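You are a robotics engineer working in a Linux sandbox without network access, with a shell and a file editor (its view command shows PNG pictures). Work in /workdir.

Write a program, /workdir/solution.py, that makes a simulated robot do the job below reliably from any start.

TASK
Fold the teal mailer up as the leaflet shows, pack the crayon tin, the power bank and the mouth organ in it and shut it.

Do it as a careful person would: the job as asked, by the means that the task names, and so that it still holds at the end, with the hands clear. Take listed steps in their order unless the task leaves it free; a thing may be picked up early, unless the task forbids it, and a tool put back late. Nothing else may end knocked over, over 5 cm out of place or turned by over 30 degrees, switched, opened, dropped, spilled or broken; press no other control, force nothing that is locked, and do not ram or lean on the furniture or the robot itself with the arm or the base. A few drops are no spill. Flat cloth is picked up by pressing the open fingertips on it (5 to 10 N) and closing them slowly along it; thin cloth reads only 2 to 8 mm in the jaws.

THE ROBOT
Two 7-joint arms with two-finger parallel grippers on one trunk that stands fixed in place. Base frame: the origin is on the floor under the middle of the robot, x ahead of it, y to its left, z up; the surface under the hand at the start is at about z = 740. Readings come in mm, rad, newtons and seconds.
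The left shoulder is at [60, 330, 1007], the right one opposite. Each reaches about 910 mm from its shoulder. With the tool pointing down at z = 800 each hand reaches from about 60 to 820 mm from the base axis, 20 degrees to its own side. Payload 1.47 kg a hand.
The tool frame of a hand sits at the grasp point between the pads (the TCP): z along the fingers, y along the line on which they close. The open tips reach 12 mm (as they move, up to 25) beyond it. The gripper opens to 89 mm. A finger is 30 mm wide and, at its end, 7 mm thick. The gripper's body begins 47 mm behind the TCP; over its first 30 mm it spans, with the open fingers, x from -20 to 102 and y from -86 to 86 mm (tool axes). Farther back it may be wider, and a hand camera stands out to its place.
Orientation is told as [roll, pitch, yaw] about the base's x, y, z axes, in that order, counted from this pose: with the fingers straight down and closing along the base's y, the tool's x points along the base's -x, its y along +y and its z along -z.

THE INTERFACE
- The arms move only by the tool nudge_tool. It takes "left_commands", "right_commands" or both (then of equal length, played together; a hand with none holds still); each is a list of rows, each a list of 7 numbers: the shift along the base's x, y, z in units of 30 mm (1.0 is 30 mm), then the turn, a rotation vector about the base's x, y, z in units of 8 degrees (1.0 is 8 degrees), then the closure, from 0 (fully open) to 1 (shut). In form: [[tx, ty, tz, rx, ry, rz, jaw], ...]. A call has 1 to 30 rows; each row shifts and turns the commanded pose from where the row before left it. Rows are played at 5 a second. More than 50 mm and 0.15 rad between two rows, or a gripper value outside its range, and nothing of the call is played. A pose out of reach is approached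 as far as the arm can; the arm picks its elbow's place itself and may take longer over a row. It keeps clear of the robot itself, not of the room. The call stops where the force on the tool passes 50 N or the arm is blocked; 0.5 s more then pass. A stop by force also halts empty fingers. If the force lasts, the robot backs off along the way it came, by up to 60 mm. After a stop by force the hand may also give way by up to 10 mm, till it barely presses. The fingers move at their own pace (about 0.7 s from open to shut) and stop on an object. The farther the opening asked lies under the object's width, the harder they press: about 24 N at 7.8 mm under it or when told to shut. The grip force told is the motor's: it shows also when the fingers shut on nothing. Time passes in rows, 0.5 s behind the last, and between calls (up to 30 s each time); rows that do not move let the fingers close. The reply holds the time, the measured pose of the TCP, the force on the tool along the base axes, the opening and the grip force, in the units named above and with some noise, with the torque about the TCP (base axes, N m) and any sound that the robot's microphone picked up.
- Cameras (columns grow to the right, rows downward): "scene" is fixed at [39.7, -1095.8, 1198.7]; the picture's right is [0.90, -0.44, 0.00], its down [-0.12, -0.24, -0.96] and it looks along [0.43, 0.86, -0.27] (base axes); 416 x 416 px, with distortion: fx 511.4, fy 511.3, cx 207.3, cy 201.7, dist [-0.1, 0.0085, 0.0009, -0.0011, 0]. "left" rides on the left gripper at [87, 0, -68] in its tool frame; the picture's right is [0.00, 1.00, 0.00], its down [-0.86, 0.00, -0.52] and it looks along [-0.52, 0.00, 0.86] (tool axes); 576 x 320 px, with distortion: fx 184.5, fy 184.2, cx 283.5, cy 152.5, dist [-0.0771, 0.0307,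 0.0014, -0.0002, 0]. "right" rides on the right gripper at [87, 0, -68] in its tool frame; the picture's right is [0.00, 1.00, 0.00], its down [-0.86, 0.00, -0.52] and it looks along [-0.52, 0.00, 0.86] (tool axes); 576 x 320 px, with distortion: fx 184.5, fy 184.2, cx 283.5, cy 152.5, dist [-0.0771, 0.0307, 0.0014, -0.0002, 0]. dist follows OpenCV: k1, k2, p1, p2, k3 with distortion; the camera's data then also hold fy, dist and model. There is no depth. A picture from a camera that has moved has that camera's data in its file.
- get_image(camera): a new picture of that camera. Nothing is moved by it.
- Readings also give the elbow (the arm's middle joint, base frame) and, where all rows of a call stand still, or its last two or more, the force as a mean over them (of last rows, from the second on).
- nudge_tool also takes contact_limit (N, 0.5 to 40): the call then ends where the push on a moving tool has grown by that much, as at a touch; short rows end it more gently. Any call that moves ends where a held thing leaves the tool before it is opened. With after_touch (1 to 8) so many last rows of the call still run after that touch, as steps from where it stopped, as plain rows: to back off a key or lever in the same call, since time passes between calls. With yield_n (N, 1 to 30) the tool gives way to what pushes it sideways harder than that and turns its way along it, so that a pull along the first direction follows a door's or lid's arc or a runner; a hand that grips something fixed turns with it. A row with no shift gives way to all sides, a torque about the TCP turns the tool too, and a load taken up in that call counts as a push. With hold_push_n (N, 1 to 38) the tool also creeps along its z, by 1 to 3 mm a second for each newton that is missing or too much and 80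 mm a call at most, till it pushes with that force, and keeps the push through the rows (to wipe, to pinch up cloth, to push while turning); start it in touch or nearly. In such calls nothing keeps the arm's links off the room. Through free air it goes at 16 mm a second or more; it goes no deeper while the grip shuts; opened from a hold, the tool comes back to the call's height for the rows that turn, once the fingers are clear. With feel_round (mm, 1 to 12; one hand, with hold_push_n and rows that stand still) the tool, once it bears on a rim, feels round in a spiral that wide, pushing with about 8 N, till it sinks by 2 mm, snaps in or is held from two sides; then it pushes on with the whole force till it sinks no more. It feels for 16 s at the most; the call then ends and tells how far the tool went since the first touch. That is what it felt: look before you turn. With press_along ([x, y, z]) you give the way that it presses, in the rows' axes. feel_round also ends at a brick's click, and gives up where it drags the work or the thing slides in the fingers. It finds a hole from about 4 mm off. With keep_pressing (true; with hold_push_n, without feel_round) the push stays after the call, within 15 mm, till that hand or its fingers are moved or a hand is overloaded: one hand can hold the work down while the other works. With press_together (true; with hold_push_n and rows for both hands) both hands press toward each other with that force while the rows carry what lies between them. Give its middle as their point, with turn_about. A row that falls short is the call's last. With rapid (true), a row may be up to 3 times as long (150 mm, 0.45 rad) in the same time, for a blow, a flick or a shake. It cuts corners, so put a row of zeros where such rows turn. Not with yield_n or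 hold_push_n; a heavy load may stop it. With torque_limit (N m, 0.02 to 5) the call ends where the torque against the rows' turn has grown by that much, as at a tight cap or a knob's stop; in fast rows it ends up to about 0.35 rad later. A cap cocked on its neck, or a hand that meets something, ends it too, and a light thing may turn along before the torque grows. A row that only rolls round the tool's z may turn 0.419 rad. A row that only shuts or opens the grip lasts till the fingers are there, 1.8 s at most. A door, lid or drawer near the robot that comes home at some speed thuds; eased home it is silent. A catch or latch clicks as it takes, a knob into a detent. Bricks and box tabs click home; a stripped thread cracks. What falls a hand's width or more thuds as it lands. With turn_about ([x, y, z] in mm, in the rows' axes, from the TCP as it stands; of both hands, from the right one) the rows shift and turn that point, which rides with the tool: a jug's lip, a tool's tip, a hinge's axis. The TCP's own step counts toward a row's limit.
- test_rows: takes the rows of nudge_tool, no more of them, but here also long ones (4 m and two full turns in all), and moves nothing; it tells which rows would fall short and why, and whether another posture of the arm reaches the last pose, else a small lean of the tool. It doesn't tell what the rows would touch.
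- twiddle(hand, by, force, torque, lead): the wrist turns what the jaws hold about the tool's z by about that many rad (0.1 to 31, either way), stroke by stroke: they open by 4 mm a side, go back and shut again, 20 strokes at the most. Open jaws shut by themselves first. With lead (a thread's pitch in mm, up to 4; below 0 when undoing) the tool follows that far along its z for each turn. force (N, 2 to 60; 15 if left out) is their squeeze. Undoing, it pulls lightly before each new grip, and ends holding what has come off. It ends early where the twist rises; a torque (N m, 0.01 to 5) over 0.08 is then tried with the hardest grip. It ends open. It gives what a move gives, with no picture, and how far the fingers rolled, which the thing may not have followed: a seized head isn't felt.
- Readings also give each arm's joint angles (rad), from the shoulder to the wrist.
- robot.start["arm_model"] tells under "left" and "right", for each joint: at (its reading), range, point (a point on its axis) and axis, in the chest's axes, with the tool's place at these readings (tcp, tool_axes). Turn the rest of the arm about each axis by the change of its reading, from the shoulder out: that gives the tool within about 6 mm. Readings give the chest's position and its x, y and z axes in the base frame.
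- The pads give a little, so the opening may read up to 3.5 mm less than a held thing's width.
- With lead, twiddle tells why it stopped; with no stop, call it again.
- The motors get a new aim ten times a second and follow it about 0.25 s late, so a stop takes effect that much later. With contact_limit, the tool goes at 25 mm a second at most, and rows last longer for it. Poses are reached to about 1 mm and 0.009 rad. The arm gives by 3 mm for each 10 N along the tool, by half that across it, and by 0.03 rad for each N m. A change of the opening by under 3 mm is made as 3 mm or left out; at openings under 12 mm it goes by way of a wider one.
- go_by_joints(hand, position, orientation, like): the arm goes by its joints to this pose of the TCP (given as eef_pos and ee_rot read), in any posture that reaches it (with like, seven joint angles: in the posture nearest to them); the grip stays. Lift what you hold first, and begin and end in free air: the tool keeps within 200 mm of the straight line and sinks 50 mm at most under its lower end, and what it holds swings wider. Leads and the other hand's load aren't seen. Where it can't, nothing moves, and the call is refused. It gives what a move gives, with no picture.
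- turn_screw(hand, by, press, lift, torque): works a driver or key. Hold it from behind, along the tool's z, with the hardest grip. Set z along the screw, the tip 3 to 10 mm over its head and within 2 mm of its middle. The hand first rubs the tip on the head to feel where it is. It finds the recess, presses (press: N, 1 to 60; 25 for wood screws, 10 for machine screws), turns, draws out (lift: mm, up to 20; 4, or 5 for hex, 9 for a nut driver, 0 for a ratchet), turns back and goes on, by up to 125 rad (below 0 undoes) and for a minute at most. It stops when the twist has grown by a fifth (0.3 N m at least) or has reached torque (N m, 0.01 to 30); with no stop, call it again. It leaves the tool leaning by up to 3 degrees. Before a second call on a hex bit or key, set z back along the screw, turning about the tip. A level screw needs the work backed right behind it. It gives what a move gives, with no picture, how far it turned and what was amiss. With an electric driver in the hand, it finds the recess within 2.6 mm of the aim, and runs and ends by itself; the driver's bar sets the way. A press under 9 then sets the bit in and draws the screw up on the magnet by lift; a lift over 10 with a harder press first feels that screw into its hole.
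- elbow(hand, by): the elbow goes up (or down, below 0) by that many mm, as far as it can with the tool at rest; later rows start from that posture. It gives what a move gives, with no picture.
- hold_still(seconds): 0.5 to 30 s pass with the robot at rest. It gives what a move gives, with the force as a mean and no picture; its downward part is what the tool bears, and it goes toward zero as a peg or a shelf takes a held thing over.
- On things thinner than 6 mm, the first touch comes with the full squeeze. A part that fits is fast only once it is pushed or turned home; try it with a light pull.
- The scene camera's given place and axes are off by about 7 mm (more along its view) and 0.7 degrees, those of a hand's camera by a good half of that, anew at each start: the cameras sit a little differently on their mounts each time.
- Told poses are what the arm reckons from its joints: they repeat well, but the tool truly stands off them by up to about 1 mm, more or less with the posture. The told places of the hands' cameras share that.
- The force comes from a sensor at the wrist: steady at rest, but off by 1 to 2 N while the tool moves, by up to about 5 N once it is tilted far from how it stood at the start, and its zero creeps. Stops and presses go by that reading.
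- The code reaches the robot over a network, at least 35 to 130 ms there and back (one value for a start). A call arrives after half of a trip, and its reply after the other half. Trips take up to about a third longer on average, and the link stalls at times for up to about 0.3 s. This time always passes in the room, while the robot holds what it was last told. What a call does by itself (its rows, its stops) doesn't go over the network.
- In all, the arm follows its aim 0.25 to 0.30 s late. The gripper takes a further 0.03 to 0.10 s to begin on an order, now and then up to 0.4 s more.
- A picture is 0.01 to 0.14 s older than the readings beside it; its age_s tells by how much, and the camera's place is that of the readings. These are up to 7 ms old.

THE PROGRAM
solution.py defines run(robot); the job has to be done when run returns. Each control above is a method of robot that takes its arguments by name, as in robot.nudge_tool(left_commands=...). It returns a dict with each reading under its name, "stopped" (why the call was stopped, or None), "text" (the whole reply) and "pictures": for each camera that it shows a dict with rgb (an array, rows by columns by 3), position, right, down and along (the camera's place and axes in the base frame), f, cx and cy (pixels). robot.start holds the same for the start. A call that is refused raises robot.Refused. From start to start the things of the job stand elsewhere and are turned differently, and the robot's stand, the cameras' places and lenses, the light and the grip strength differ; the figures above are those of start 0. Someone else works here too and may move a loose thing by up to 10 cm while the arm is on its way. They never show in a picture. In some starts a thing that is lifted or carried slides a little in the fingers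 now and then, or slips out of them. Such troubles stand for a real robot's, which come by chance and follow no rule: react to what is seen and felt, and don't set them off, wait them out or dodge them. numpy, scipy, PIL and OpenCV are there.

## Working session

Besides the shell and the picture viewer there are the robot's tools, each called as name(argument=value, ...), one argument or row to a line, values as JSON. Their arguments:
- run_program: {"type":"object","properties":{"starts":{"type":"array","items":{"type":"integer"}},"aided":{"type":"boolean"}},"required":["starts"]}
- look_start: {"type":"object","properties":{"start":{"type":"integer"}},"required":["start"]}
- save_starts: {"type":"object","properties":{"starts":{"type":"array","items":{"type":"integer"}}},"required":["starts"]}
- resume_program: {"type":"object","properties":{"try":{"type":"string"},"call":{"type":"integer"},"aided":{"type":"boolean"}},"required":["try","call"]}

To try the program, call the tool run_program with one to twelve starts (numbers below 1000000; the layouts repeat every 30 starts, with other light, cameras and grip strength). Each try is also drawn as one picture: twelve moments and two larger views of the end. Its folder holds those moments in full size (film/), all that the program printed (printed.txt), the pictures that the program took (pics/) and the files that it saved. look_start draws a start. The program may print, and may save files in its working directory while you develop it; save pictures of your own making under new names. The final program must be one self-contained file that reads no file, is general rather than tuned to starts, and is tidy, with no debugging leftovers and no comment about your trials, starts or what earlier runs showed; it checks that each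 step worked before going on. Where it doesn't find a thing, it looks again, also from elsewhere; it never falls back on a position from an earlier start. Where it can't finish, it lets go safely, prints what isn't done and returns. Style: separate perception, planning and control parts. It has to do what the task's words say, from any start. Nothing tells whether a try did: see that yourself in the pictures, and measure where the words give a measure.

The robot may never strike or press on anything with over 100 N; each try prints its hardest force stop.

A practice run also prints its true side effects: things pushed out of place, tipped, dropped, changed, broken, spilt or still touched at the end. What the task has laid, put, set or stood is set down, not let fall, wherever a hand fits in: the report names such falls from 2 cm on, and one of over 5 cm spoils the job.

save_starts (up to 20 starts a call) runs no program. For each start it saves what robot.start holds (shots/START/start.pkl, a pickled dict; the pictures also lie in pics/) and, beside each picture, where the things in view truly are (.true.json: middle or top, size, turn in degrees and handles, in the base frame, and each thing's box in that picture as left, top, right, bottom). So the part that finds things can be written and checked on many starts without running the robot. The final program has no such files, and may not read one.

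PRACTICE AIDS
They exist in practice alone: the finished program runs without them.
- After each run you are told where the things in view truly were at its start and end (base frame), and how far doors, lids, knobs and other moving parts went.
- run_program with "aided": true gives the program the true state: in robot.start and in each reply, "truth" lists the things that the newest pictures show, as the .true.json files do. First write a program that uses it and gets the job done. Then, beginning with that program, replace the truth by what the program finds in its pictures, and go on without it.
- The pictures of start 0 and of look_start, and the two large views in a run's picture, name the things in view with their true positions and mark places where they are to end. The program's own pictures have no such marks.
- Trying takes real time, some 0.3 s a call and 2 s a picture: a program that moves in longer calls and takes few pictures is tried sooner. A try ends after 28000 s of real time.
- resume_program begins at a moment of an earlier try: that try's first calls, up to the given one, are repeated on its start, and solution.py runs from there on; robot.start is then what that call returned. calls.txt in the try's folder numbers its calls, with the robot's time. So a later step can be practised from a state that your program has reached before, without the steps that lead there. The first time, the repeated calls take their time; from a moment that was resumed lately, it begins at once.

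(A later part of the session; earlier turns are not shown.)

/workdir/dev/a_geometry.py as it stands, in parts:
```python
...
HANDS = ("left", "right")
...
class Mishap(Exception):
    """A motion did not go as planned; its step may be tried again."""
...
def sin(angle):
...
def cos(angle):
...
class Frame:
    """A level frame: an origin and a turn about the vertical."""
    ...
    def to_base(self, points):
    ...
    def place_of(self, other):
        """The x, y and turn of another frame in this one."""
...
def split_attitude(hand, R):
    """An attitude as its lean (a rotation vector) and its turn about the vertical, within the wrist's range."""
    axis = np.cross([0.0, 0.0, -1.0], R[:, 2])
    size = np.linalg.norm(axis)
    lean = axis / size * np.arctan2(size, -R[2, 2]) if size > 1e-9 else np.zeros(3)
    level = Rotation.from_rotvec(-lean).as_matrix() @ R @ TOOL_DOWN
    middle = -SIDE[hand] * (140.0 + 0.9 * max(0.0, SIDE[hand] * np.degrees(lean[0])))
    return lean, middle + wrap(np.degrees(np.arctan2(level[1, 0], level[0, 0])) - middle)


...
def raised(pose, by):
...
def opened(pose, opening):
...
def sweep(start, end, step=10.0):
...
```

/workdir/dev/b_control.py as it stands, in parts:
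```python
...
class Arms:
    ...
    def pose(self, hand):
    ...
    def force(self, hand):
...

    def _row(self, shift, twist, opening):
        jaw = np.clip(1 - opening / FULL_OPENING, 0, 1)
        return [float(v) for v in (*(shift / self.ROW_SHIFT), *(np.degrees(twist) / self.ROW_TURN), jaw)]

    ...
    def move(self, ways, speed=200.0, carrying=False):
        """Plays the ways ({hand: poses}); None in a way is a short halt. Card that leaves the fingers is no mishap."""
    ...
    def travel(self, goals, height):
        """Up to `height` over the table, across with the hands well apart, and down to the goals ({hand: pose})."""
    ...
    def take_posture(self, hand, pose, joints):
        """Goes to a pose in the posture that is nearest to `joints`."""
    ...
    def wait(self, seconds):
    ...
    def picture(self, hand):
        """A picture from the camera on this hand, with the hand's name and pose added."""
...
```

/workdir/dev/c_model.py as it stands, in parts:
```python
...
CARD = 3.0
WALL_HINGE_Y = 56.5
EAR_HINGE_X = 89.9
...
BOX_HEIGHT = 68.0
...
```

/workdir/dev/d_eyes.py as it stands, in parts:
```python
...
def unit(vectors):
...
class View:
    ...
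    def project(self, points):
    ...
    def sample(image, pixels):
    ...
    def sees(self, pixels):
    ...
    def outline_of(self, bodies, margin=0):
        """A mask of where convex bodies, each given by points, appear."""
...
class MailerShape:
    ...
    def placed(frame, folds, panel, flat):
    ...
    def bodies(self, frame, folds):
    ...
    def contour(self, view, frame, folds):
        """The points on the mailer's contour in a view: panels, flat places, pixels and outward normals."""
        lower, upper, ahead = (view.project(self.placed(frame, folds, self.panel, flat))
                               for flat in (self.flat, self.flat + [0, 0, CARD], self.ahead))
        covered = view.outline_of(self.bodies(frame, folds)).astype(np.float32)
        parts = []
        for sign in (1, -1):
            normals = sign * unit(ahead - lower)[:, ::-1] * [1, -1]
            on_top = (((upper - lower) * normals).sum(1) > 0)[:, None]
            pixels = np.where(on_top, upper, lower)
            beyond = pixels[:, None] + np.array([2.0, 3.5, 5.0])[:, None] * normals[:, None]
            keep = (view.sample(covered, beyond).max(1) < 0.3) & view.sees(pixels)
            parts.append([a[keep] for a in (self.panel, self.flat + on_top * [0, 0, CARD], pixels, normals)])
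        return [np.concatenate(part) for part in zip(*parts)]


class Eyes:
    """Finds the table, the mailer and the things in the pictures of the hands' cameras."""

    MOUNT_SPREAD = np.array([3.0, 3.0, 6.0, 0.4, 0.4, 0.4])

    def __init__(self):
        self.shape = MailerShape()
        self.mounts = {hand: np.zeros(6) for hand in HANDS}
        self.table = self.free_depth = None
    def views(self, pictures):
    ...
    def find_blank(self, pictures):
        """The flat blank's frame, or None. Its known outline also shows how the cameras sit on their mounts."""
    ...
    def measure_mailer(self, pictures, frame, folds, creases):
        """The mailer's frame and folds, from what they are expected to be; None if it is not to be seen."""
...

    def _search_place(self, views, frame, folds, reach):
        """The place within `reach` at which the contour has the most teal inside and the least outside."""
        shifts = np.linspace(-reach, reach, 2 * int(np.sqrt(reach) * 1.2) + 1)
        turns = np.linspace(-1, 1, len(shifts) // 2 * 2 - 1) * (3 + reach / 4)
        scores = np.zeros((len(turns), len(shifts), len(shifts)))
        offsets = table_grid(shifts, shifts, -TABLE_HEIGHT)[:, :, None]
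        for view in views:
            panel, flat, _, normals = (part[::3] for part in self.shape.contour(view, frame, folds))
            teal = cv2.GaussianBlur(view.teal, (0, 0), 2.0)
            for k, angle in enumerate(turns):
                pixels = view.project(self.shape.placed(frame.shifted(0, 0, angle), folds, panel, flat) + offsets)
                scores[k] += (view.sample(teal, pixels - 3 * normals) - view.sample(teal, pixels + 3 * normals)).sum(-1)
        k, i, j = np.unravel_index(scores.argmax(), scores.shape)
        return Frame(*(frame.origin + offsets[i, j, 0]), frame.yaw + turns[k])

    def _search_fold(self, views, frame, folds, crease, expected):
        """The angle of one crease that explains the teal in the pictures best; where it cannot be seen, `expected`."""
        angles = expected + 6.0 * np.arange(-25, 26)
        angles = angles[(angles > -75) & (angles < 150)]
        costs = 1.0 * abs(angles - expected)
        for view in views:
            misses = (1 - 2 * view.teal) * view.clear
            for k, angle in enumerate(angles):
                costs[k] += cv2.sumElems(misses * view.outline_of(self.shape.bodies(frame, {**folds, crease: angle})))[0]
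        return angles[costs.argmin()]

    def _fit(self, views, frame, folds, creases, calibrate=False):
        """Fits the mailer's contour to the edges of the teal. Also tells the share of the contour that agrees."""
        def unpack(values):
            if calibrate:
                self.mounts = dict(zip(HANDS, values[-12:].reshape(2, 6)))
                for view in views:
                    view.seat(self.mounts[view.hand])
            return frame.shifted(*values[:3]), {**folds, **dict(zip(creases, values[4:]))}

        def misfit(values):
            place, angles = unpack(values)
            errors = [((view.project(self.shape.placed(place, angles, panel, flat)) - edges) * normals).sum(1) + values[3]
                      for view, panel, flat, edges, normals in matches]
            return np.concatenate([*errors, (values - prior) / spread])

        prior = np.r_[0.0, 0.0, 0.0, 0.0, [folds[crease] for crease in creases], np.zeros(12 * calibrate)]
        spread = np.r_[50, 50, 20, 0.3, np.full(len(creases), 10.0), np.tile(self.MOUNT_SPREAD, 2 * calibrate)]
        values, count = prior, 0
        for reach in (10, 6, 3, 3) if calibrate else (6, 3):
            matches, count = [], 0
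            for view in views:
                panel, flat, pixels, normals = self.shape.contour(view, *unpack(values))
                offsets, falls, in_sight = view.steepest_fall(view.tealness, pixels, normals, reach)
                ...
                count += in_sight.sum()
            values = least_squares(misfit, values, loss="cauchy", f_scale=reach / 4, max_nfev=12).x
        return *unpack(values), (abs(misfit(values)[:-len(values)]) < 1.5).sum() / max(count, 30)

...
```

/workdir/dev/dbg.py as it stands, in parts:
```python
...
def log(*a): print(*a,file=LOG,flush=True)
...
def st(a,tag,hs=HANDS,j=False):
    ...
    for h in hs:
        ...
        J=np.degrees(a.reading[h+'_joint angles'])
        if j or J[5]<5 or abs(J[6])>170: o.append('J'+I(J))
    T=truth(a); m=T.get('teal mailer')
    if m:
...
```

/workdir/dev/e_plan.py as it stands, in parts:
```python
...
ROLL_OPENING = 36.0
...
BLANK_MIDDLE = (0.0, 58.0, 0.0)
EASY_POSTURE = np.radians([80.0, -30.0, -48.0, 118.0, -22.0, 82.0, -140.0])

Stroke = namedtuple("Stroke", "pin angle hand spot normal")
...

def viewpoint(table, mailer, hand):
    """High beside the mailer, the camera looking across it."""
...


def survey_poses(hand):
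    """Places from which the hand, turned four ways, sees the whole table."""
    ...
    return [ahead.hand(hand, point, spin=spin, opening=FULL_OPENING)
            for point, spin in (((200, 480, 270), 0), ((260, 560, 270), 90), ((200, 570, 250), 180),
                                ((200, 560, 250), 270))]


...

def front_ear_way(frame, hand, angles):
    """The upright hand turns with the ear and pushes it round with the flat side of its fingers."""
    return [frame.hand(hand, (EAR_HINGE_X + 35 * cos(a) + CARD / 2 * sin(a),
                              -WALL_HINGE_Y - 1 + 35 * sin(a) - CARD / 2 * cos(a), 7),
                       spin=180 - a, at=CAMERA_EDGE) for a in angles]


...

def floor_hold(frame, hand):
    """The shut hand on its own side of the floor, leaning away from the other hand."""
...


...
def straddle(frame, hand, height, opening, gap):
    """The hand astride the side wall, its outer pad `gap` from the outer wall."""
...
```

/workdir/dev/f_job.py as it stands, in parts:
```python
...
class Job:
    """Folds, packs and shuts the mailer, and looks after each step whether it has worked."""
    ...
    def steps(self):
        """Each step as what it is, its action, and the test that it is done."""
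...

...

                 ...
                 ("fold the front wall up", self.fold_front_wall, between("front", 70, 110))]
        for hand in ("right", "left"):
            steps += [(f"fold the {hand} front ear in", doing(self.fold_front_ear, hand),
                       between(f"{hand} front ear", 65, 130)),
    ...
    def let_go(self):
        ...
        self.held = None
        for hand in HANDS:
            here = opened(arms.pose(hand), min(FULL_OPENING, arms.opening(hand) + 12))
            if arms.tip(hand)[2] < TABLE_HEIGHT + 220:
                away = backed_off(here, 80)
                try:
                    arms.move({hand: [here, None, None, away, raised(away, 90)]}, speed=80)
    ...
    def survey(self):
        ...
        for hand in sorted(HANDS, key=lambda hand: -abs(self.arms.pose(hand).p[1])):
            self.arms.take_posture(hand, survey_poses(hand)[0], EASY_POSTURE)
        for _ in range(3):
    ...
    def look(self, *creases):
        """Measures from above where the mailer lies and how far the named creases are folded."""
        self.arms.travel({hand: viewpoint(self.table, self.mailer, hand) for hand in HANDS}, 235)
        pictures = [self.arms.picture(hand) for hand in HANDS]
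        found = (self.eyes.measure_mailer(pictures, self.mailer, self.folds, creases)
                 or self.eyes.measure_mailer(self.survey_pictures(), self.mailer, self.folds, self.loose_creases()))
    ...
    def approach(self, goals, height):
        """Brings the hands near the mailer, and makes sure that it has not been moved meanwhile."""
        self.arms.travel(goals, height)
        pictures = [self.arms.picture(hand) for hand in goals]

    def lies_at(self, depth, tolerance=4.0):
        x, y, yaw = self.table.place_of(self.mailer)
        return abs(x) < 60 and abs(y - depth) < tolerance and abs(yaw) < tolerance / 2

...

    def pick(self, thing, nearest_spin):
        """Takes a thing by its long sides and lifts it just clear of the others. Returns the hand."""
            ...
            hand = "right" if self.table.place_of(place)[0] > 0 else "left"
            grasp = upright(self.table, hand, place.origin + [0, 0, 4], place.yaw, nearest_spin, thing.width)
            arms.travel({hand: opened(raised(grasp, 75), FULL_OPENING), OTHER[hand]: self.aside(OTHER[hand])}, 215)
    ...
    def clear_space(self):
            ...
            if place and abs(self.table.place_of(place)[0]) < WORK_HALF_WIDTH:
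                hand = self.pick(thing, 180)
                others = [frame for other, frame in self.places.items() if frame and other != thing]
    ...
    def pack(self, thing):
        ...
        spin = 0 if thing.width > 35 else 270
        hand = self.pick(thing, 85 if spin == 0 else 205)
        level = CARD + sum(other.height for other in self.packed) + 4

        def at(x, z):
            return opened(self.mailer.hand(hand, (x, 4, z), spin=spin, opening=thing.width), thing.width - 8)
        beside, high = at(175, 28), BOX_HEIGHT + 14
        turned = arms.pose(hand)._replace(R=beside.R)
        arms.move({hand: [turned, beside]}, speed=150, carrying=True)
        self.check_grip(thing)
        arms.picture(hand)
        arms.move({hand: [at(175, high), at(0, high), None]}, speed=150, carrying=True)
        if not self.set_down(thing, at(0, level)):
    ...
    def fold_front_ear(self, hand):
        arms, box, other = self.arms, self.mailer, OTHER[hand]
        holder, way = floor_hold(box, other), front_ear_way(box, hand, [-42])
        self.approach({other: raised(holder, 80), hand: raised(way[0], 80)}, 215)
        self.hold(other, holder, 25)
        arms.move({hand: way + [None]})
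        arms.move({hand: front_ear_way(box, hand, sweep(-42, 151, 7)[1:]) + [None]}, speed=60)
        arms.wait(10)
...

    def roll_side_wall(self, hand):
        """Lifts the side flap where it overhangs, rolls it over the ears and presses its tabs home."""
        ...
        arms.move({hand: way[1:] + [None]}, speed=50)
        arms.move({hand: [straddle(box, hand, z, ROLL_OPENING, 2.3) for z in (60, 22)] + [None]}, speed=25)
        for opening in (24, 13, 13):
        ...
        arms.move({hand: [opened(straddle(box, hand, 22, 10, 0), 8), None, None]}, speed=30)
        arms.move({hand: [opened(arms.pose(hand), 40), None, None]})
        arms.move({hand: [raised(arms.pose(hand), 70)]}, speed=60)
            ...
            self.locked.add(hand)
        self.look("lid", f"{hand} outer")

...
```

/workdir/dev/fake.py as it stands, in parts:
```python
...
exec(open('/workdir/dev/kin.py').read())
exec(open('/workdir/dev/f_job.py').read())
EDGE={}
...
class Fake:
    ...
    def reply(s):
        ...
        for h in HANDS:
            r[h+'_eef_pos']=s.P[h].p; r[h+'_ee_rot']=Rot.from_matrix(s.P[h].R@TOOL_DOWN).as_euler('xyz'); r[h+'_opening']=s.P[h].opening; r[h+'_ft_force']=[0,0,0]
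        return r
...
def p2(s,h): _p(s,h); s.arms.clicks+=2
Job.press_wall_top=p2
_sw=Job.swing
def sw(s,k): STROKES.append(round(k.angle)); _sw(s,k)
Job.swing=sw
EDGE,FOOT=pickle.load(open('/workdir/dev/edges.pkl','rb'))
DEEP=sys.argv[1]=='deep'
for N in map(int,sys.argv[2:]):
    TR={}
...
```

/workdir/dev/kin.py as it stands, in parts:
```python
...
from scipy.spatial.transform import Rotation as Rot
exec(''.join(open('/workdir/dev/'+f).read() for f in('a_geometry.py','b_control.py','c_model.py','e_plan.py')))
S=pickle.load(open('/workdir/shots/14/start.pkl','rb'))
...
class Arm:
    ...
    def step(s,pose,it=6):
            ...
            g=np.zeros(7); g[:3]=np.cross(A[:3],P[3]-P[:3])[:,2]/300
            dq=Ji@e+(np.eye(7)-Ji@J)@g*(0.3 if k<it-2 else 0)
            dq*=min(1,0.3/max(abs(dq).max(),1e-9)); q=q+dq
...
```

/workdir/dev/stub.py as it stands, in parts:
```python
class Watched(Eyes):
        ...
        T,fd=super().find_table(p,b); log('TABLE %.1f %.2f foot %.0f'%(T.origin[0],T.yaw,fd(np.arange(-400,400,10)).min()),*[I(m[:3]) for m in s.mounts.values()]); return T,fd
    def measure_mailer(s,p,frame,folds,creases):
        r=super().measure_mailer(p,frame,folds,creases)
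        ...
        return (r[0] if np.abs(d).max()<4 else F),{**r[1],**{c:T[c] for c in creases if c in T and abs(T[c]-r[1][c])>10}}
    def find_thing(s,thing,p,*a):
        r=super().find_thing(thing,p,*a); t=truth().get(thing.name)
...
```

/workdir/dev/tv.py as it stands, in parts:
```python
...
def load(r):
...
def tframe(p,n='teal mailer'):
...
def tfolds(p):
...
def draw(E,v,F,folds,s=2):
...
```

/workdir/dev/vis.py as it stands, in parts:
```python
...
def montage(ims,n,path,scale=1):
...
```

```bash
cd /workdir; ./lg | cut -c1-200
```

```text
posture J 85,-17,-61,115,-16,74,-150 E 101,395,1295 P 481,200,1023
go 480 200 270 s0 o0 J 85,-17,-60,114,-15,76,-150 E 100,396,1295 P 479,200,1034
go 480 200 270 s0 o0 J 85,-17,-60,114,-15,76,-150 E 101,393,1295 P 481,200,1034
go 560 260 270 s90 o0 J 72,12,-71,100,12,76,-91 E 131,270,1290 P 559,260,1034
go 570 200 250 s180 o0 J 78,32,-81,96,32,80,-8 E 143,184,1253 P 570,199,1015
go 560 200 250 s270 o0 J 82,48,-96,97,47,90,72 E 142,127,1209 P 560,201,1015
go 700 150 100 s270 o0 J 50,67,-71,65,61,84,81 E 274,150,1108 P 700,150,865
go 630 130 240 s270 o15 J 62,46,-78,80,59,91,77 E 208,161,1203 P 630,135,1004
go 430 130 240 s270 o15 J 117,48,-118,125,55,89,73 E 10,131,1223 P 430,137,1003
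go 300 60 150 s0 o0 J 167,32,-123,142,31,61,-157 E -57,256,1270 P 301,58,915
go 430 130 240 s270 o15 J 109,59,-118,124,63,99,68 E 26,91,1181 P 431,137,1003
go 430 130 240 s270 o15 J 109,59,-118,123,63,99,68 E 25,91,1181 P 430,136,1004
go 700 100 100 s180 o0 J 50,68,-70,58,61,86,-3 E 277,148,1098 P 699,100,864
go 430 130 240 s270 o15 J 111,57,-118,124,61,97,69 E 21,96,1187 P 430,137,1004
elbow up J 175,17,-157,129,23,64,98 E 23,306,1301 P 430,137,1004
clock: 45.9
left_eef_pos: [429.8, 136.6, 1003.6]
left_ee_rot: [0.0, -0.258, -1.573]
left_ft_force: [0.2, 0.1, 0.0]
left_moment: [0.0, 0.03, -0.01]
left_opening: 0.0
left_finger_force: 22.4
left_joint 
go 430 130 240 s270 o15 J 175,17,-157,129,23,64,98 E 22,306,1301 P 430,137,1004
posture J 22,-8,-4,116,-1,71,-162 E 74,328,1304 P 480,200,1022
go 480 200 270 s0 o0 J 22,-8,-4,114,-1,73,-162 E 73,329,1304 P 480,201,1034
go 480 200 270 s0 o0 J 22,-7,-4,114,-1,74,-162 E 75,328,1304 P 480,199,1035
go 560 260 270 s90 o0 J 15,5,-8,100,1,75,-83 E 138,316,1294 P 560,261,1034
go 570 200 250 s180 o0 J 22,10,-8,97,1,73,14 E 156,300,1287 P 570,200,1015
go 560 200 250 s270 o0 J 26,8,-13,100,2,73,103 E 146,300,1290 P 560,200,1015
go 700 150 100 s270 o0 J 22,45,-10,69,8,67,102 E 291,246,1176 P 701,150,864
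go 630 130 240 s270 o15 J 19,22,-6,84,18,71,97 E 211,285,1259 P 630,136,1005
go 430 130 240 s270 o15 J 23,-15,-2,129,15,62,105 E 36,343,1303 P 430,137,1004
go 300 60 150 s0 o0 J 68,-18,-19,143,-7,54,-126 E 59,375,1301 P 300,59,915
go 430 130 240 s270 o15 J 20,-16,0,129,16,62,104 E 33,340,1303 P 430,136,1004
go 430 130 240 s270 o15 J 21,-16,0,129,16,62,104 E 34,340,1303 P 430,136,1004
go 700 100 100 s180 o0 J 19,50,1,60,-1,70,21 E 303,245,1156 P 701,99,864
go 430 130 240 s270 o15 J 23,-16,-2,129,15,61,105 E 34,343,1303 P 429,137,1003
elbow up J 23,-16,-2,129,15,62,105 E 35,343,1303 P 430,136,1003
clock: 95.4
left_eef_pos: [430.3, 136.4, 1002.7]
left_ee_rot: [0.004, -0.255, -1.574]
left_ft_force: [0.3, -0.1, 0.1]
left_moment: [0.01, 0.04, -0.01]
left_opening: 0.0
left_finger_force: 22.7
left_jo
go 430 130 240 s270 o15 J 23,-16,-2,129,15,62,104 E 35,343,1303 P 430,136,1004
```

```bash
cd /workdir; cat > /tmp/t4.py <<'EOF'
exec(open('/workdir/dev/tv.py').read())
import pickle
P=load('034_start29'); E=Eyes(); E.find_blank(P[:8]); print(len(P),[ (i,p['who'].split('<')[1][:9]) for i,p in enumerate(P) if p['who'].startswith('look') and p['hand']=='left'])
L=[p for p in P if p['who'].startswith('look')]
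ims=[]
for p in (L[-14],L[-13],L[-4],L[-1]):
    v=E.views([p])[0]; im=draw(E,v,tframe(p),tfolds(p),3); c=(v.project(tframe(p).to_base([0,60,60]))*3).astype(int)
    ims.append(im[max(0,c[1]-280):c[1]+260,max(0,c[0]-380):c[0]+380])
montage(ims,2,'/workdir/z.png')
EOF
python3 /tmp/t4.py
```

```text
94 [(9, 'lay_out'), (13, 'swing'), (17, 'swing'), (21, 'slide_to'), (25, 'slide_to'), (29, 'fold_back'), (33, 'fold_fron'), (37, 'fold_fron'), (41, 'fold_back'), (45, 'fold_fron'), (49, 'fold_back'), (53, 'slide_to'), (57, 'roll_side'), (61, 'roll_side'), (65, 'push_back'), (70, 'pack'), (75, 'pack'), (80, 'pack'), (84, 'crease_tu'), (88, 'crease_wi'), (92, 'shut_lid')]
```

View /workdir/z.png

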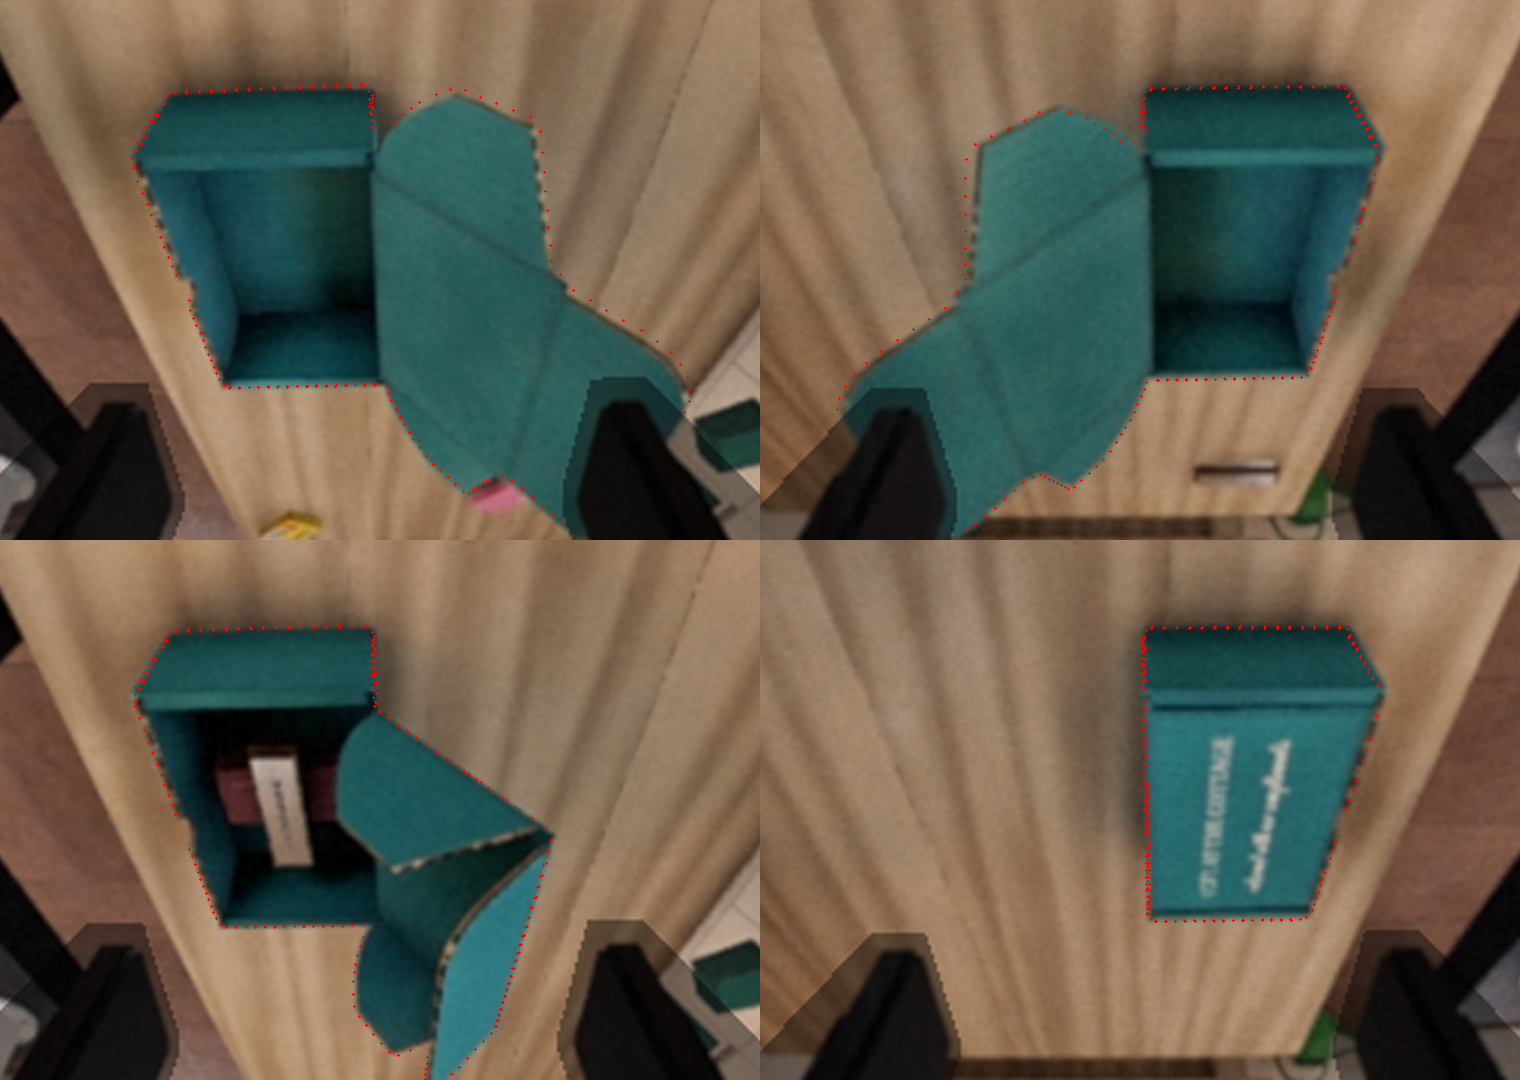

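```bash
cd /workdir; python3 - <<'EOF'
s=open('dev/d_eyes.py').read()
a=s.index('        lower, upper, ahead = ('); b=s.index('class Eyes')
s=s[:a]+'''        lower, upper = (self.placed(frame, folds, self.panel, self.flat + [0, 0, z]) for z in (0, CARD))
        face = (((upper - lower) * (view.position - lower)).sum(1) > 0)[:, None] * [0, 0, CARD]
        pixels, ahead = (view.project(self.placed(frame, folds, self.panel, flat + face))
                         for flat in (self.flat, self.ahead))
        covered = view.outline_of(self.bodies(frame, folds)).astype(np.float32)
        parts = []
        for sign in (1, -1):
            normals = sign * unit(ahead - pixels)[:, ::-1] * [1, -1]
            beyond = pixels[:, None] + np.array([2.5, 4.0, 5.5])[:, None] * normals[:, None]
            keep = (view.sample(covered, beyond).max(1) < 0.3) & view.sees(pixels)
            parts.append([part[keep] for part in (self.panel, self.flat + face, pixels, normals)])
        return [np.concatenate(part) for part in zip(*parts)]


'''+s[b:]
s=s.replace("angles = angles[(angles > -75) & (angles < 150)]","angles = angles[(angles > -75) & (angles < (96 if crease in (\"lid\", \"front\", \"back\") else 125))]")
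open('dev/d_eyes.py','w').write(s)
EOF
cat > /tmp/t5.py <<'EOF'
exec(open('/workdir/dev/tv.py').read())
for r in sys.argv[1:]:
    P=load(r); E=Eyes(); F=E.find_blank(P[:8]); print(r,np.array(tframe(P[0]).place_of(F)))
    for p,q in zip(P,P[1:]):
        if p['hand']==q['hand'] or p['who']!=q['who'] or q['call']!=p['call']+1: continue
        T=tfolds(q); G=Frame(*p['guess']) if p['guess'] else None; who=p['who'].split('<')
        if who[0]=='look':
            cr=[c for c in('front','back','lid') if abs(p['folds'][c])>1]
            t=time.time(); f,a=E.measure_mailer([p,q],G,p['folds'],cr)
            print('L',who[1][:12],np.array(tframe(q).place_of(f)),*['%+.0f'%(a[c]-T[c]) for c in cr],'%.2f'%E._fit(E.views([p,q]),f,a,())[2],end=' | ')
        if who[0]=='approach':
            f,a,ag=E._fit(E.views([p,q]),G,p['folds'],()); n=sum(len(E.shape.contour(v,G,p['folds'])[0]) for v in E.views([p,q]))
            print('A',who[1][:14],np.array(tframe(q).place_of(f)),'%.2f'%ag,n,end=' | ')
    print()
EOF
python3 /tmp/t5.py 034_start29 034_start22
```

```text
034_start29 [-0.4  0.8 -0.3]
L lay_out [-1.   0.6 -0.4] 0.98 | A swing [-0.2  0.2 -0.6] 0.85 166 | L swing [-0.6  1.3 -0.4] 0.96 | A swing [-1.8  2.1 -0.4] 0.87 215 | L swing [ 0.6  0.6 -0.4] 0.97 | A slide_to [ 0.4  1.9 -0. ] 0.92 68 | L slide_to [ 1.1  0.2 -0.2] 0.97 | A slide_to [-1.2 -2.   0.2] 0.95 35 | L slide_to [ 1.6 -0.  -0.6] 0.98 | A fold_back_wall [ 1.7 -0.3 -0.9] 0.87 212 | L fold_back_wa [ 1.2 -0.4 -0.5] -0 +0 0.89 | A fold_front_wal [ 0.4  0.5 -0.2] 0.91 368 | L fold_front_w [ 0.6  0.3 -0.1] -1 -0 +0 0.74 | A fold_front_ear [3.6 0.2 0. ] 0.57 130 | L fold_front_e [ 0.3  0.5 -0. ] -1 -0 +0 0.86 | A fold_back_ear [0.6 4.1 0.9] 0.75 173 | L fold_back_ea [ 0.9  0.  -0. ] -1 +0 -0 0.87 | A fold_front_ear [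 1.2 -1.4  0.1] 0.56 97 | L fold_front_e [ 1.   0.2 -0.1] -1 +0 +0 0.96 | A fold_back_ear [-0.1  0.3 -0.7] 0.84 189 | L fold_back_ea [-0.3 -0.  -0.3] -1 -0 +0 0.90 | A slide_to [-0.3 -0.7  0. ] 1.00 32 | L slide_to [ 0.7 -0.1 -0.5] -0 -0 +0 0.92 | A roll_side_wall [ 1.9  1.7 -0.5] 0.85 133 | L roll_side_wa [ 1.6  0.5 -0.5] -0 -0 +1 0.85 | A roll_side_wall [-0.2 -1.5 -0.4] 0.82 122 | L roll_side_wa [ 0.7  1.8 -0.6] -125 +2 -1 0.68 | A push_back [ 0.3 -3.3 -1.1] 0.37 10 | L push_back [ 1.1  0.9 -0.6] -1 +1 +0 0.92 | L pack [ 0.9  0.4 -0.6] -1 -0 +0 0.94 | L pack [ 0.8  0.6 -0.6] -1 +0 -0 0.94 | L pack [ 0.8  0.8 -0.7] -1 +0 +0 0.93 | A crease_tuck [ 1.4 -5.3 -0.3] 0.59 213 | L crease_tuck [ 0.8  0.8 -0.1] -129 +1 -1 0.67 | A crease_wings [-0.4  1.3  0.1] 0.68 338 | L crease_wings [ 0.9  1.3 -0. ] -129 +0 +1 0.65 | A shut_lid [ 1.1 -4.1 -0.1] 0.67 238 | L shut_lid [ 0.9  0.4 -0.1] -0 -0 -2 0.97 | 
034_start22 [-0.4  0.  -0.3]
L lay_out [-0.7  0.3 -0.4] 0.98 | A swing [-0.5  0.9 -0.5] 0.94 207 | L swing [-0.3  0.2  0.2] 0.98 | A slide_to [ 0.6 -0.2  0.2] 0.93 31 | L slide_to [-0.7  0.7 -0.1] 0.98 | A fold_back_wall [-2.9  0.1 -0.1] 0.85 221 | L fold_back_wa [-0.4 -0.   0.3] -1 +1 0.95 | A fold_front_wal [-0.8 -0.1  0.3] 0.96 370 | L fold_front_w [-1.8  1.4 -0.4] -0 +1 -1 0.81 | A fold_front_ear [-2.   2.4 -0.6] 0.56 145 | L fold_front_e [-1.2  0.7 -0.3] -0 +1 -1 0.92 | A fold_back_ear [-2.6  3.6 -0.5] 0.62 182 | L fold_back_ea [-1.3  0.8 -0.3] -0 +0 -0 0.93 | A fold_front_ear [-1.1 -0.1 -0.5] 0.68 97 | L attempt [-0.8  1.   0.4] -0 +0 -0 0.93 | A fold_front_ear [-0.7  0.5  0.3] 0.67 91 | L fold_front_e [-1.2  1.6  0.1] -1 +1 -0 0.94 | A fold_back_ear [-2.4  2.5 -0.9] 0.50 205 | L fold_back_ea [-0.5  1.7  0.1] -1 +0 -0 0.96 | A slide_to [-0.3  1.7  0.2] 0.00 31 | L slide_to [-0.8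  1.4 -0.2] -0 +0 +0 0.96 | A roll_side_wall [ 1.   1.5 -0.3] 0.67 133 | L roll_side_wa [-0.3  0.  -0.4] -0 -1 +1 0.68 | A roll_side_wall [0.1 0.7 0.7] 0.46 109 | L attempt [ 0.4  1.7 -0.1] -1 +0 -1 0.69 | A roll_side_wall [-0.1  2.   0.1] 0.63 84 | L attempt [-0.3  1.2 -0. ] -1 +0 -1 0.72 | A slide_to [1.  1.2 0.4] 0.58 33 | L slide_to [-1.   0.4 -0.1] +0 -0 -0 0.73 | A slide_to [0.8 1.4 0.5] 0.59 32 | L slide_to [-1.1  0.3  0. ] +0 -0 -0 0.72 | A slide_to [1.2 0.9 0.5] 0.56 32 | L slide_to [-0.1  0.4  0.2] -0 -0 -0 0.75 | A roll_side_wall [-0.3  1.1  0.5] 0.65 97 | L attempt [-0.3  1.6 -0.4] -0 +0 -0 0.72 | 
```

```bash
cd /workdir; cat > /tmp/t6.py <<'EOF'
exec(open('/workdir/dev/tv.py').read())
P=load('034_start29'); E=Eyes(); E.find_blank(P[:8]); ims=[]
for i in (61,84):
    p,q=P[i],P[i+1]; G=Frame(*p['guess']); V=E.views([p,q]); pl=E._search_place(V,G,p['folds'],16); print(np.array(G.place_of(pl)),{k:round(v) for k,v in p['folds'].items()})
    print([ (c,E._search_fold(V,pl,p['folds'],c,p['folds'][c])) for c in('front','back','lid')])
    f,a=E.measure_mailer([p,q],G,p['folds'],['front','back','lid'])
    for v in V: ims.append(draw(E,v,f,a,1)); ims.append(v.teal*255)
montage(ims,2,'/workdir/z.png')
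EOF
python3 /tmp/t6.py
```

```text
[ 0.   0.  -2.3] {'floor': 0, 'front': 88, 'back': 84, 'lid': -33, 'tuck': 0, 'left front ear': 94, 'left back ear': 87, 'left wing': 0, 'left outer': 90, 'left top': 90, 'left inner': 90, 'right front ear': 93, 'right back ear': 89, 'right wing': 0, 'right outer': 87, 'right top': 90, 'right inner': 90}
[('front', np.float64(94.24056338697933)), ('back', np.float64(84.07447077308957)), ('lid', np.float64(-27.280101469004485))]
[ -0.1 -12.   -2.3] {'floor': 0, 'front': 88, 'back': 84, 'lid': -34, 'tuck': 85, 'left front ear': 94, 'left back ear': 87, 'left wing': 0, 'left outer': 89, 'left top': 90, 'left inner': 90, 'right front ear': 93, 'right back ear': 89, 'right wing': -12, 'right outer': 87, 'right top': 90, 'right inner': 90}
[('front', np.float64(94.24056338697933)), ('back', np.float64(84.07447077308957)), ('lid', np.float64(-34.03678356970059))]
```

View /workdir/z.png

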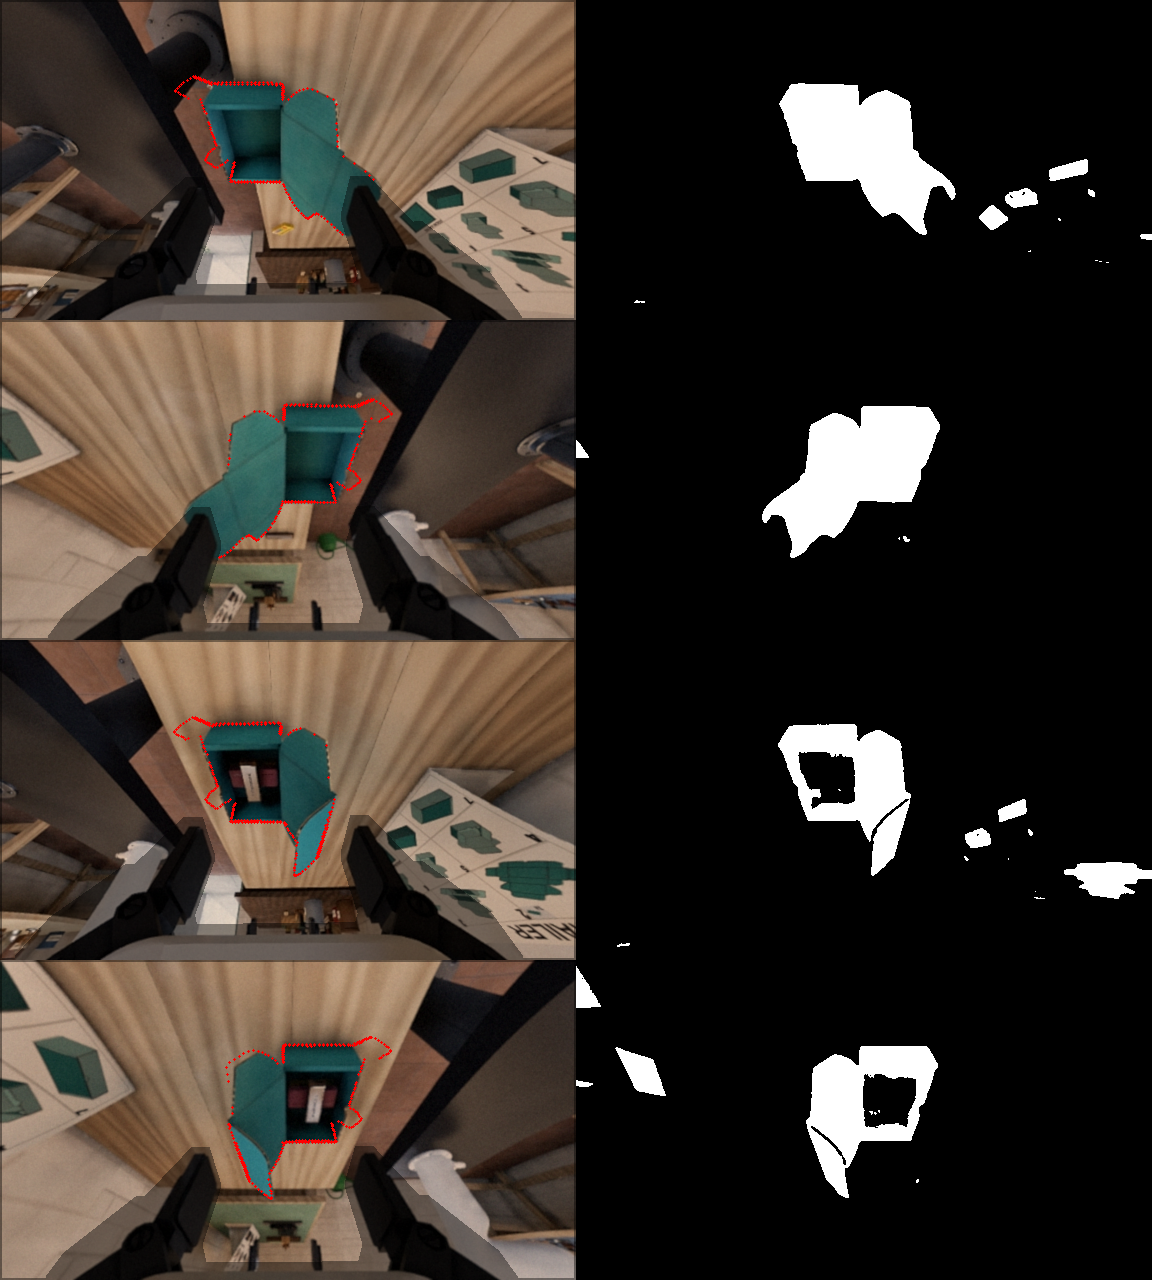

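```bash
cd /workdir; python3 - <<'EOF'
def rep(path,*pairs):
    s=open(path).read()
    for a,b in zip(pairs[::2],pairs[1::2]):
        assert a in s,a
        s=s.replace(a,b)
    open(path,'w').write(s)
open('dev/ed.py','w').write('''def rep(path,*pairs):
    path='/workdir/dev/'+path; s=open(path).read()
    for a,b in zip(pairs[::2],pairs[1::2]):
        assert a in s,a
        s=s.replace(a,b)
    open(path,'w').write(s)
def between(path,a,b,new):
    path='/workdir/dev/'+path; s=open(path).read(); i=s.index(a); j=s.index(b,i) if b else len(s)
    open(path,'w').write(s[:i]+new+s[j:])
''')
exec(open('dev/ed.py').read())
rep('d_eyes.py','''            values = least_squares(misfit, values, loss="cauchy", f_scale=reach / 4, max_nfev=12).x
''','''            values = least_squares(misfit, values, bounds=(prior - leeway, prior + leeway), loss="cauchy",
                                   f_scale=reach / 4, max_nfev=12).x
''','''        values, count = prior, 0
''','''        leeway = np.r_[30, 30, 10, 2, np.full(len(creases), 12.0), np.tile(5 * self.MOUNT_SPREAD, 2 * calibrate)]
        values, count = prior, 0
''','''    def _search_place(''','''    def mailer_in_place(self, pictures, frame, folds):
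        """Whether the mailer's contour is, to within a few millimetres, where it is expected."""
        right = wrong = 0
        for view in self.views(pictures):
            panel, flat, pixels, normals = self.shape.contour(view, frame, folds)
            distances = np.linalg.norm(self.shape.placed(frame, folds, panel, flat) - view.position, axis=1)
            step = normals * (1.5 + 6 * view.picture["f"] / distances)[:, None]
            inside, outside = (view.sample(view.teal, pixels + k * step) > 0.5 for k in (-1, 1))
            usable = view.sees(pixels - step) & view.sees(pixels + step)
            hidden = ~inside & (view.sample(view.rgb, pixels - step).max(1) < 0.2)
            right += (usable & inside & ~outside).sum()
            wrong += (usable & ~hidden & (outside | ~inside)).sum()
        self.debug = right, wrong
        return wrong <= 0.3 * right

    def _search_place(''')
rep('e_plan.py','''EASY_POSTURE = np.radians([80.0, -30.0, -48.0, 118.0, -22.0, 82.0, -140.0])
''','','''def viewpoint(''','''def upright_posture(spin):
    """Joint angles with the elbow up and the upper arm untwisted, from which all of the work is within range."""
    return np.radians([22.0, 0.0, 0.0, 112.0, 0.0, 70.0, spin - 162.0])


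def viewpoint(''','((200, 480, 270), 0)','((200, 480, 270), 5)',
'''def front_ear_way(frame, hand, angles):''','''def front_ear_way(frame, hand, angles, gap=0.0):''',
'''    return [frame.hand(hand, (EAR_HINGE_X + 35 * cos(a) + CARD / 2 * sin(a),
                              -WALL_HINGE_Y - 1 + 35 * sin(a) - CARD / 2 * cos(a), 7),
''','''    off = CARD / 2 + gap
    return [frame.hand(hand, (EAR_HINGE_X + 35 * cos(a) + off * sin(a), -WALL_HINGE_Y - 1 + 35 * sin(a) - off * cos(a), 7),
''','''def floor_hold(''','''def ear_press(frame, hand, y, height):
    """The shut hand across the top edge of an ear that is folded in."""
    return frame.hand(hand, (EAR_HINGE_X + 2, y, height), spin=270)


def floor_hold(''')
rep('a_geometry.py','(140.0 + 0.9','(150.0 + 0.9')
rep('f_job.py','survey_poses(hand)[0], EASY_POSTURE)','survey_poses(hand)[0], upright_posture(0))',
'''        pictures = [self.arms.picture(hand) for hand in HANDS]
        found =''','''        for hand in HANDS:
            if self.arms.shoulder_twist(hand) > 35:
                self.arms.take_posture(hand, raised(self.arms.pose(hand), 40), upright_posture(270))
        pictures = [self.arms.picture(hand) for hand in HANDS]
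        found =''',
'''        pictures = [self.arms.picture(hand) for hand in goals]
''','''        if not self.eyes.mailer_in_place([self.arms.picture(hand) for hand in HANDS], self.mailer, self.folds):
            before = self.mailer
            self.look()
            if np.abs(before.place_of(self.mailer)).max() > 4:
                raise Mishap("the mailer has been moved")
            self.arms.travel(goals, height)
''','return abs(x) < 60 and abs(y - depth)','return abs(y - depth)','''        x, y, yaw = self.table.place_of(self.mailer)
        return abs(y''','''        _, y, yaw = self.table.place_of(self.mailer)
        return abs(y''',
'def pick(self, thing, nearest_spin):','def pick(self, thing):','place.yaw, nearest_spin, thing.width)','place.yaw, 150, thing.width)','self.pick(thing, 180)','self.pick(thing)','self.pick(thing, 85 if spin == 0 else 205)','self.pick(thing)',
'''        def at(x, z):
            return opened(self.mailer.hand(hand, (x, 4, z), spin=spin, opening=thing.width), thing.width - 8)
        beside, high = at(175, 28), BOX_HEIGHT + 14
        turned = arms.pose(hand)._replace(R=beside.R)
        arms.move({hand: [turned, beside]}, speed=150, carrying=True)
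''','''        def at(x, z, turned=spin):
            return opened(self.mailer.hand(hand, (x, 4, z), spin=turned, opening=thing.width), thing.width - 8)
        aside, high = at(215, 28, max(spin, 20)), BOX_HEIGHT + 14
        arms.move({hand: [aside._replace(R=arms.pose(hand).R), aside, at(160, 28), None]}, speed=150, carrying=True)
''','[at(175, high), at(0, high), None]','[at(160, high), at(0, high), None]',
'''front_ear_way(box, hand, [-42])
''','''front_ear_way(box, hand, [-42], gap=16)
''','''        arms.move({hand: front_ear_way(box, hand, sweep(-42, 151, 7)[1:]) + [None]}, speed=60)''','''        arms.move({hand: front_ear_way(box, hand, sweep(-42, 151, 7)) + [None]}, speed=60)''',
'''        for hand in ("right", "left"):
            steps.append((f"roll''','''        steps.append(("stand the walls upright", self.square_walls,
                      lambda: min(self.folds["front"], self.folds["back"]) > 85.5))
        for hand in ("right", "left"):
            steps.append((f"roll''',
'''    def roll_side_wall(''','''    def square_walls(self):
        """Folding the ears drags the walls outward; pressing the ears down draws the walls upright again."""
        arms, box = self.arms, self.mailer
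        self.approach({hand: ear_press(box, hand, 28, 130) for hand in HANDS}, 215)
        for y in (28, -28):
            arms.move({hand: [ear_press(box, hand, y, 90), ear_press(box, hand, y, 72)] for hand in HANDS}, speed=100)
            for height in (62, 60, 58.5, 57):
                if max(arms.force(hand)[2] for hand in HANDS) < 4:
                    arms.move({hand: [ear_press(box, hand, y, height), None] for hand in HANDS}, speed=20)
            arms.wait(4)
            arms.move({hand: [ear_press(box, hand, y, 90)] for hand in HANDS}, speed=60)
        self.look("front", "back", "lid")

    def roll_side_wall(''',
'''        self.look("lid", f"{hand} outer")''','''        self.look("front", "back", "lid", f"{hand} outer")''')
between('f_job.py','        arms.move({hand: [straddle(box, hand, z, ROLL','        arms.move({hand: [opened(arms.pose(hand), 40)','''        arms.move({hand: [straddle(box, hand, z, ROLL_OPENING, 2.3) for z in (60, 31)] + [None]}, speed=25)
        for height, opening in ((29, 24), (27.5, 13), (26, 13)):
            arms.move({hand: [straddle(box, hand, height, opening, 0.5), None, None]}, speed=10)
        for height in (26, 22, 18):
            if arms.clicks < clicks + 2 and arms.force(hand)[2] < 25:
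                arms.move({hand: [opened(straddle(box, hand, height, 10, 0), 8), None, None]}, speed=20)
''')
rep('b_control.py','''    def _row(self''','''    def shoulder_twist(self, hand):
        return abs(np.degrees(self.reading[hand + "_joint angles"][2]))

    def _row(self''')
rep('dbg.py','if j or J[5]<5 or abs(J[6])>170:','if j or J[5]<8 or abs(J[6])>169 or abs(J[2])>50 or J[3]>172 or J[3]<10:')
rep('stub.py','    def find_thing(','''    def mailer_in_place(s,*a):
        r=super().mailer_in_place(*a); log('INPLACE',r,*s.debug); return r
    def find_thing(''')
rep('fake.py',"r[h+'_ft_force']=[0,0,0]","r[h+'_ft_force']=[0,0,0]; r[h+'_joint angles']=s.A[h].q","    def measure_mailer","    def mailer_in_place(s,*a): return True\n    def measure_mailer","Job.press_wall_top=p2","""Job.press_wall_top=p2
_st=Job.square_walls
def st2(s): _st(s); s.folds['back']=90
Job.square_walls=st2
_be=Job.fold_back_ear
def be2(s,h): _be(s,h); s.folds['back']=83
Job.fold_back_ear=be2""")
rep('kin.py','(0.3 if k<it-2 else 0)','(0.01 if k<it-2 else 0)')
EOF
cat >> /tmp/t5.py <<'EOF'
EOF
sed -i "s/print('A',who.*/E.mailer_in_place([p,q],G,p['folds']); o=[E.debug]; E.mailer_in_place([p,q],G.shifted(15,0),p['folds']); o.append(E.debug); E.mailer_in_place([p,q],G.shifted(0,15),p['folds']); o.append(E.debug); print('A',who[1][:14],*['%d:%d'%x for x in o],end=' | ')/; s/print('L',who.*/e=np.abs(tframe(q).place_of(f)).max(); m=max([abs(a[c]-T[c]) for c in cr]+[0]); (e>2 or m>2) and print('L',who[1],e,m)/" /tmp/t5.py; python3 /tmp/t5.py 034_start29 034_start22; python3 dev/fake.py deep 14 22
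```

```text
034_start29 [-0.4  0.8 -0.3]
A swing 164:1 92:80 46:106 | A swing 213:1 98:117 75:134 | A slide_to 68:0 39:31 10:47 | A slide_to 33:1 25:10 2:30 | A fold_back_wall 187:20 135:61 95:115 | A fold_front_wal 354:13 173:193 97:254 | A fold_front_ear 104:15 74:50 19:91 | A fold_back_ear 156:5 129:37 45:105 | A fold_front_ear 80:7 49:48 11:76 | A fold_back_ear 165:15 152:50 45:145 | A slide_to 31:0 32:1 0:29 | A roll_side_wall 116:2 73:44 27:81 | A roll_side_wall 117:1 45:57 34:67 | A push_back 10:0 3:35 6:2 | A crease_tuck 190:20 141:81 79:107 | A crease_wings 235:93 152:188 144:124 | A shut_lid 213:11 116:103 103:121 | L shut_lid 0.9231441649262032 2.1407522744989365

034_start22 [-0.4  0.  -0.3]
A swing 200:1 122:92 47:168 | A slide_to 27:1 22:14 0:28 | A fold_back_wall 201:11 150:44 129:78 | A fold_front_wal 358:5 172:186 90:264 | A fold_front_ear 120:9 73:59 20:98 | A fold_back_ear 140:29 107:65 38:102 | A fold_front_ear 85:3 47:46 18:67 | A fold_front_ear 82:2 43:47 16:72 | A fold_back_ear 171:25 147:50 53:126 | A slide_to 31:0 31:0 0:5 | A roll_side_wall 115:3 74:42 26:81 | A roll_side_wall 80:28 33:65 40:58 | A roll_side_wall 82:1 49:46 31:42 | A slide_to 32:0 31:1 2:18 | A slide_to 31:0 30:1 3:17 | A slide_to 31:0 30:1 2:18 | A roll_side_wall 90:1 50:41 40:41 | 
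14 edge 285.5 yaw -20 [20] sim 768s real 26s fold_front_wall r wrist 2; fold_front_ear HANDS 12; roll_side_wall l wrist 12; hold_down<roll_side_wall l wrist 12; roll_side_wall HANDS 9; roll_side_wall r wrist 12; hold_down<roll_side_wall r wrist 12; push_back l wrist 8; push_back r wrist 11
22 edge 435.5 yaw 14 [-6] sim 756s real 24s fold_front_ear HANDS 12; roll_side_wall HANDS 9
```

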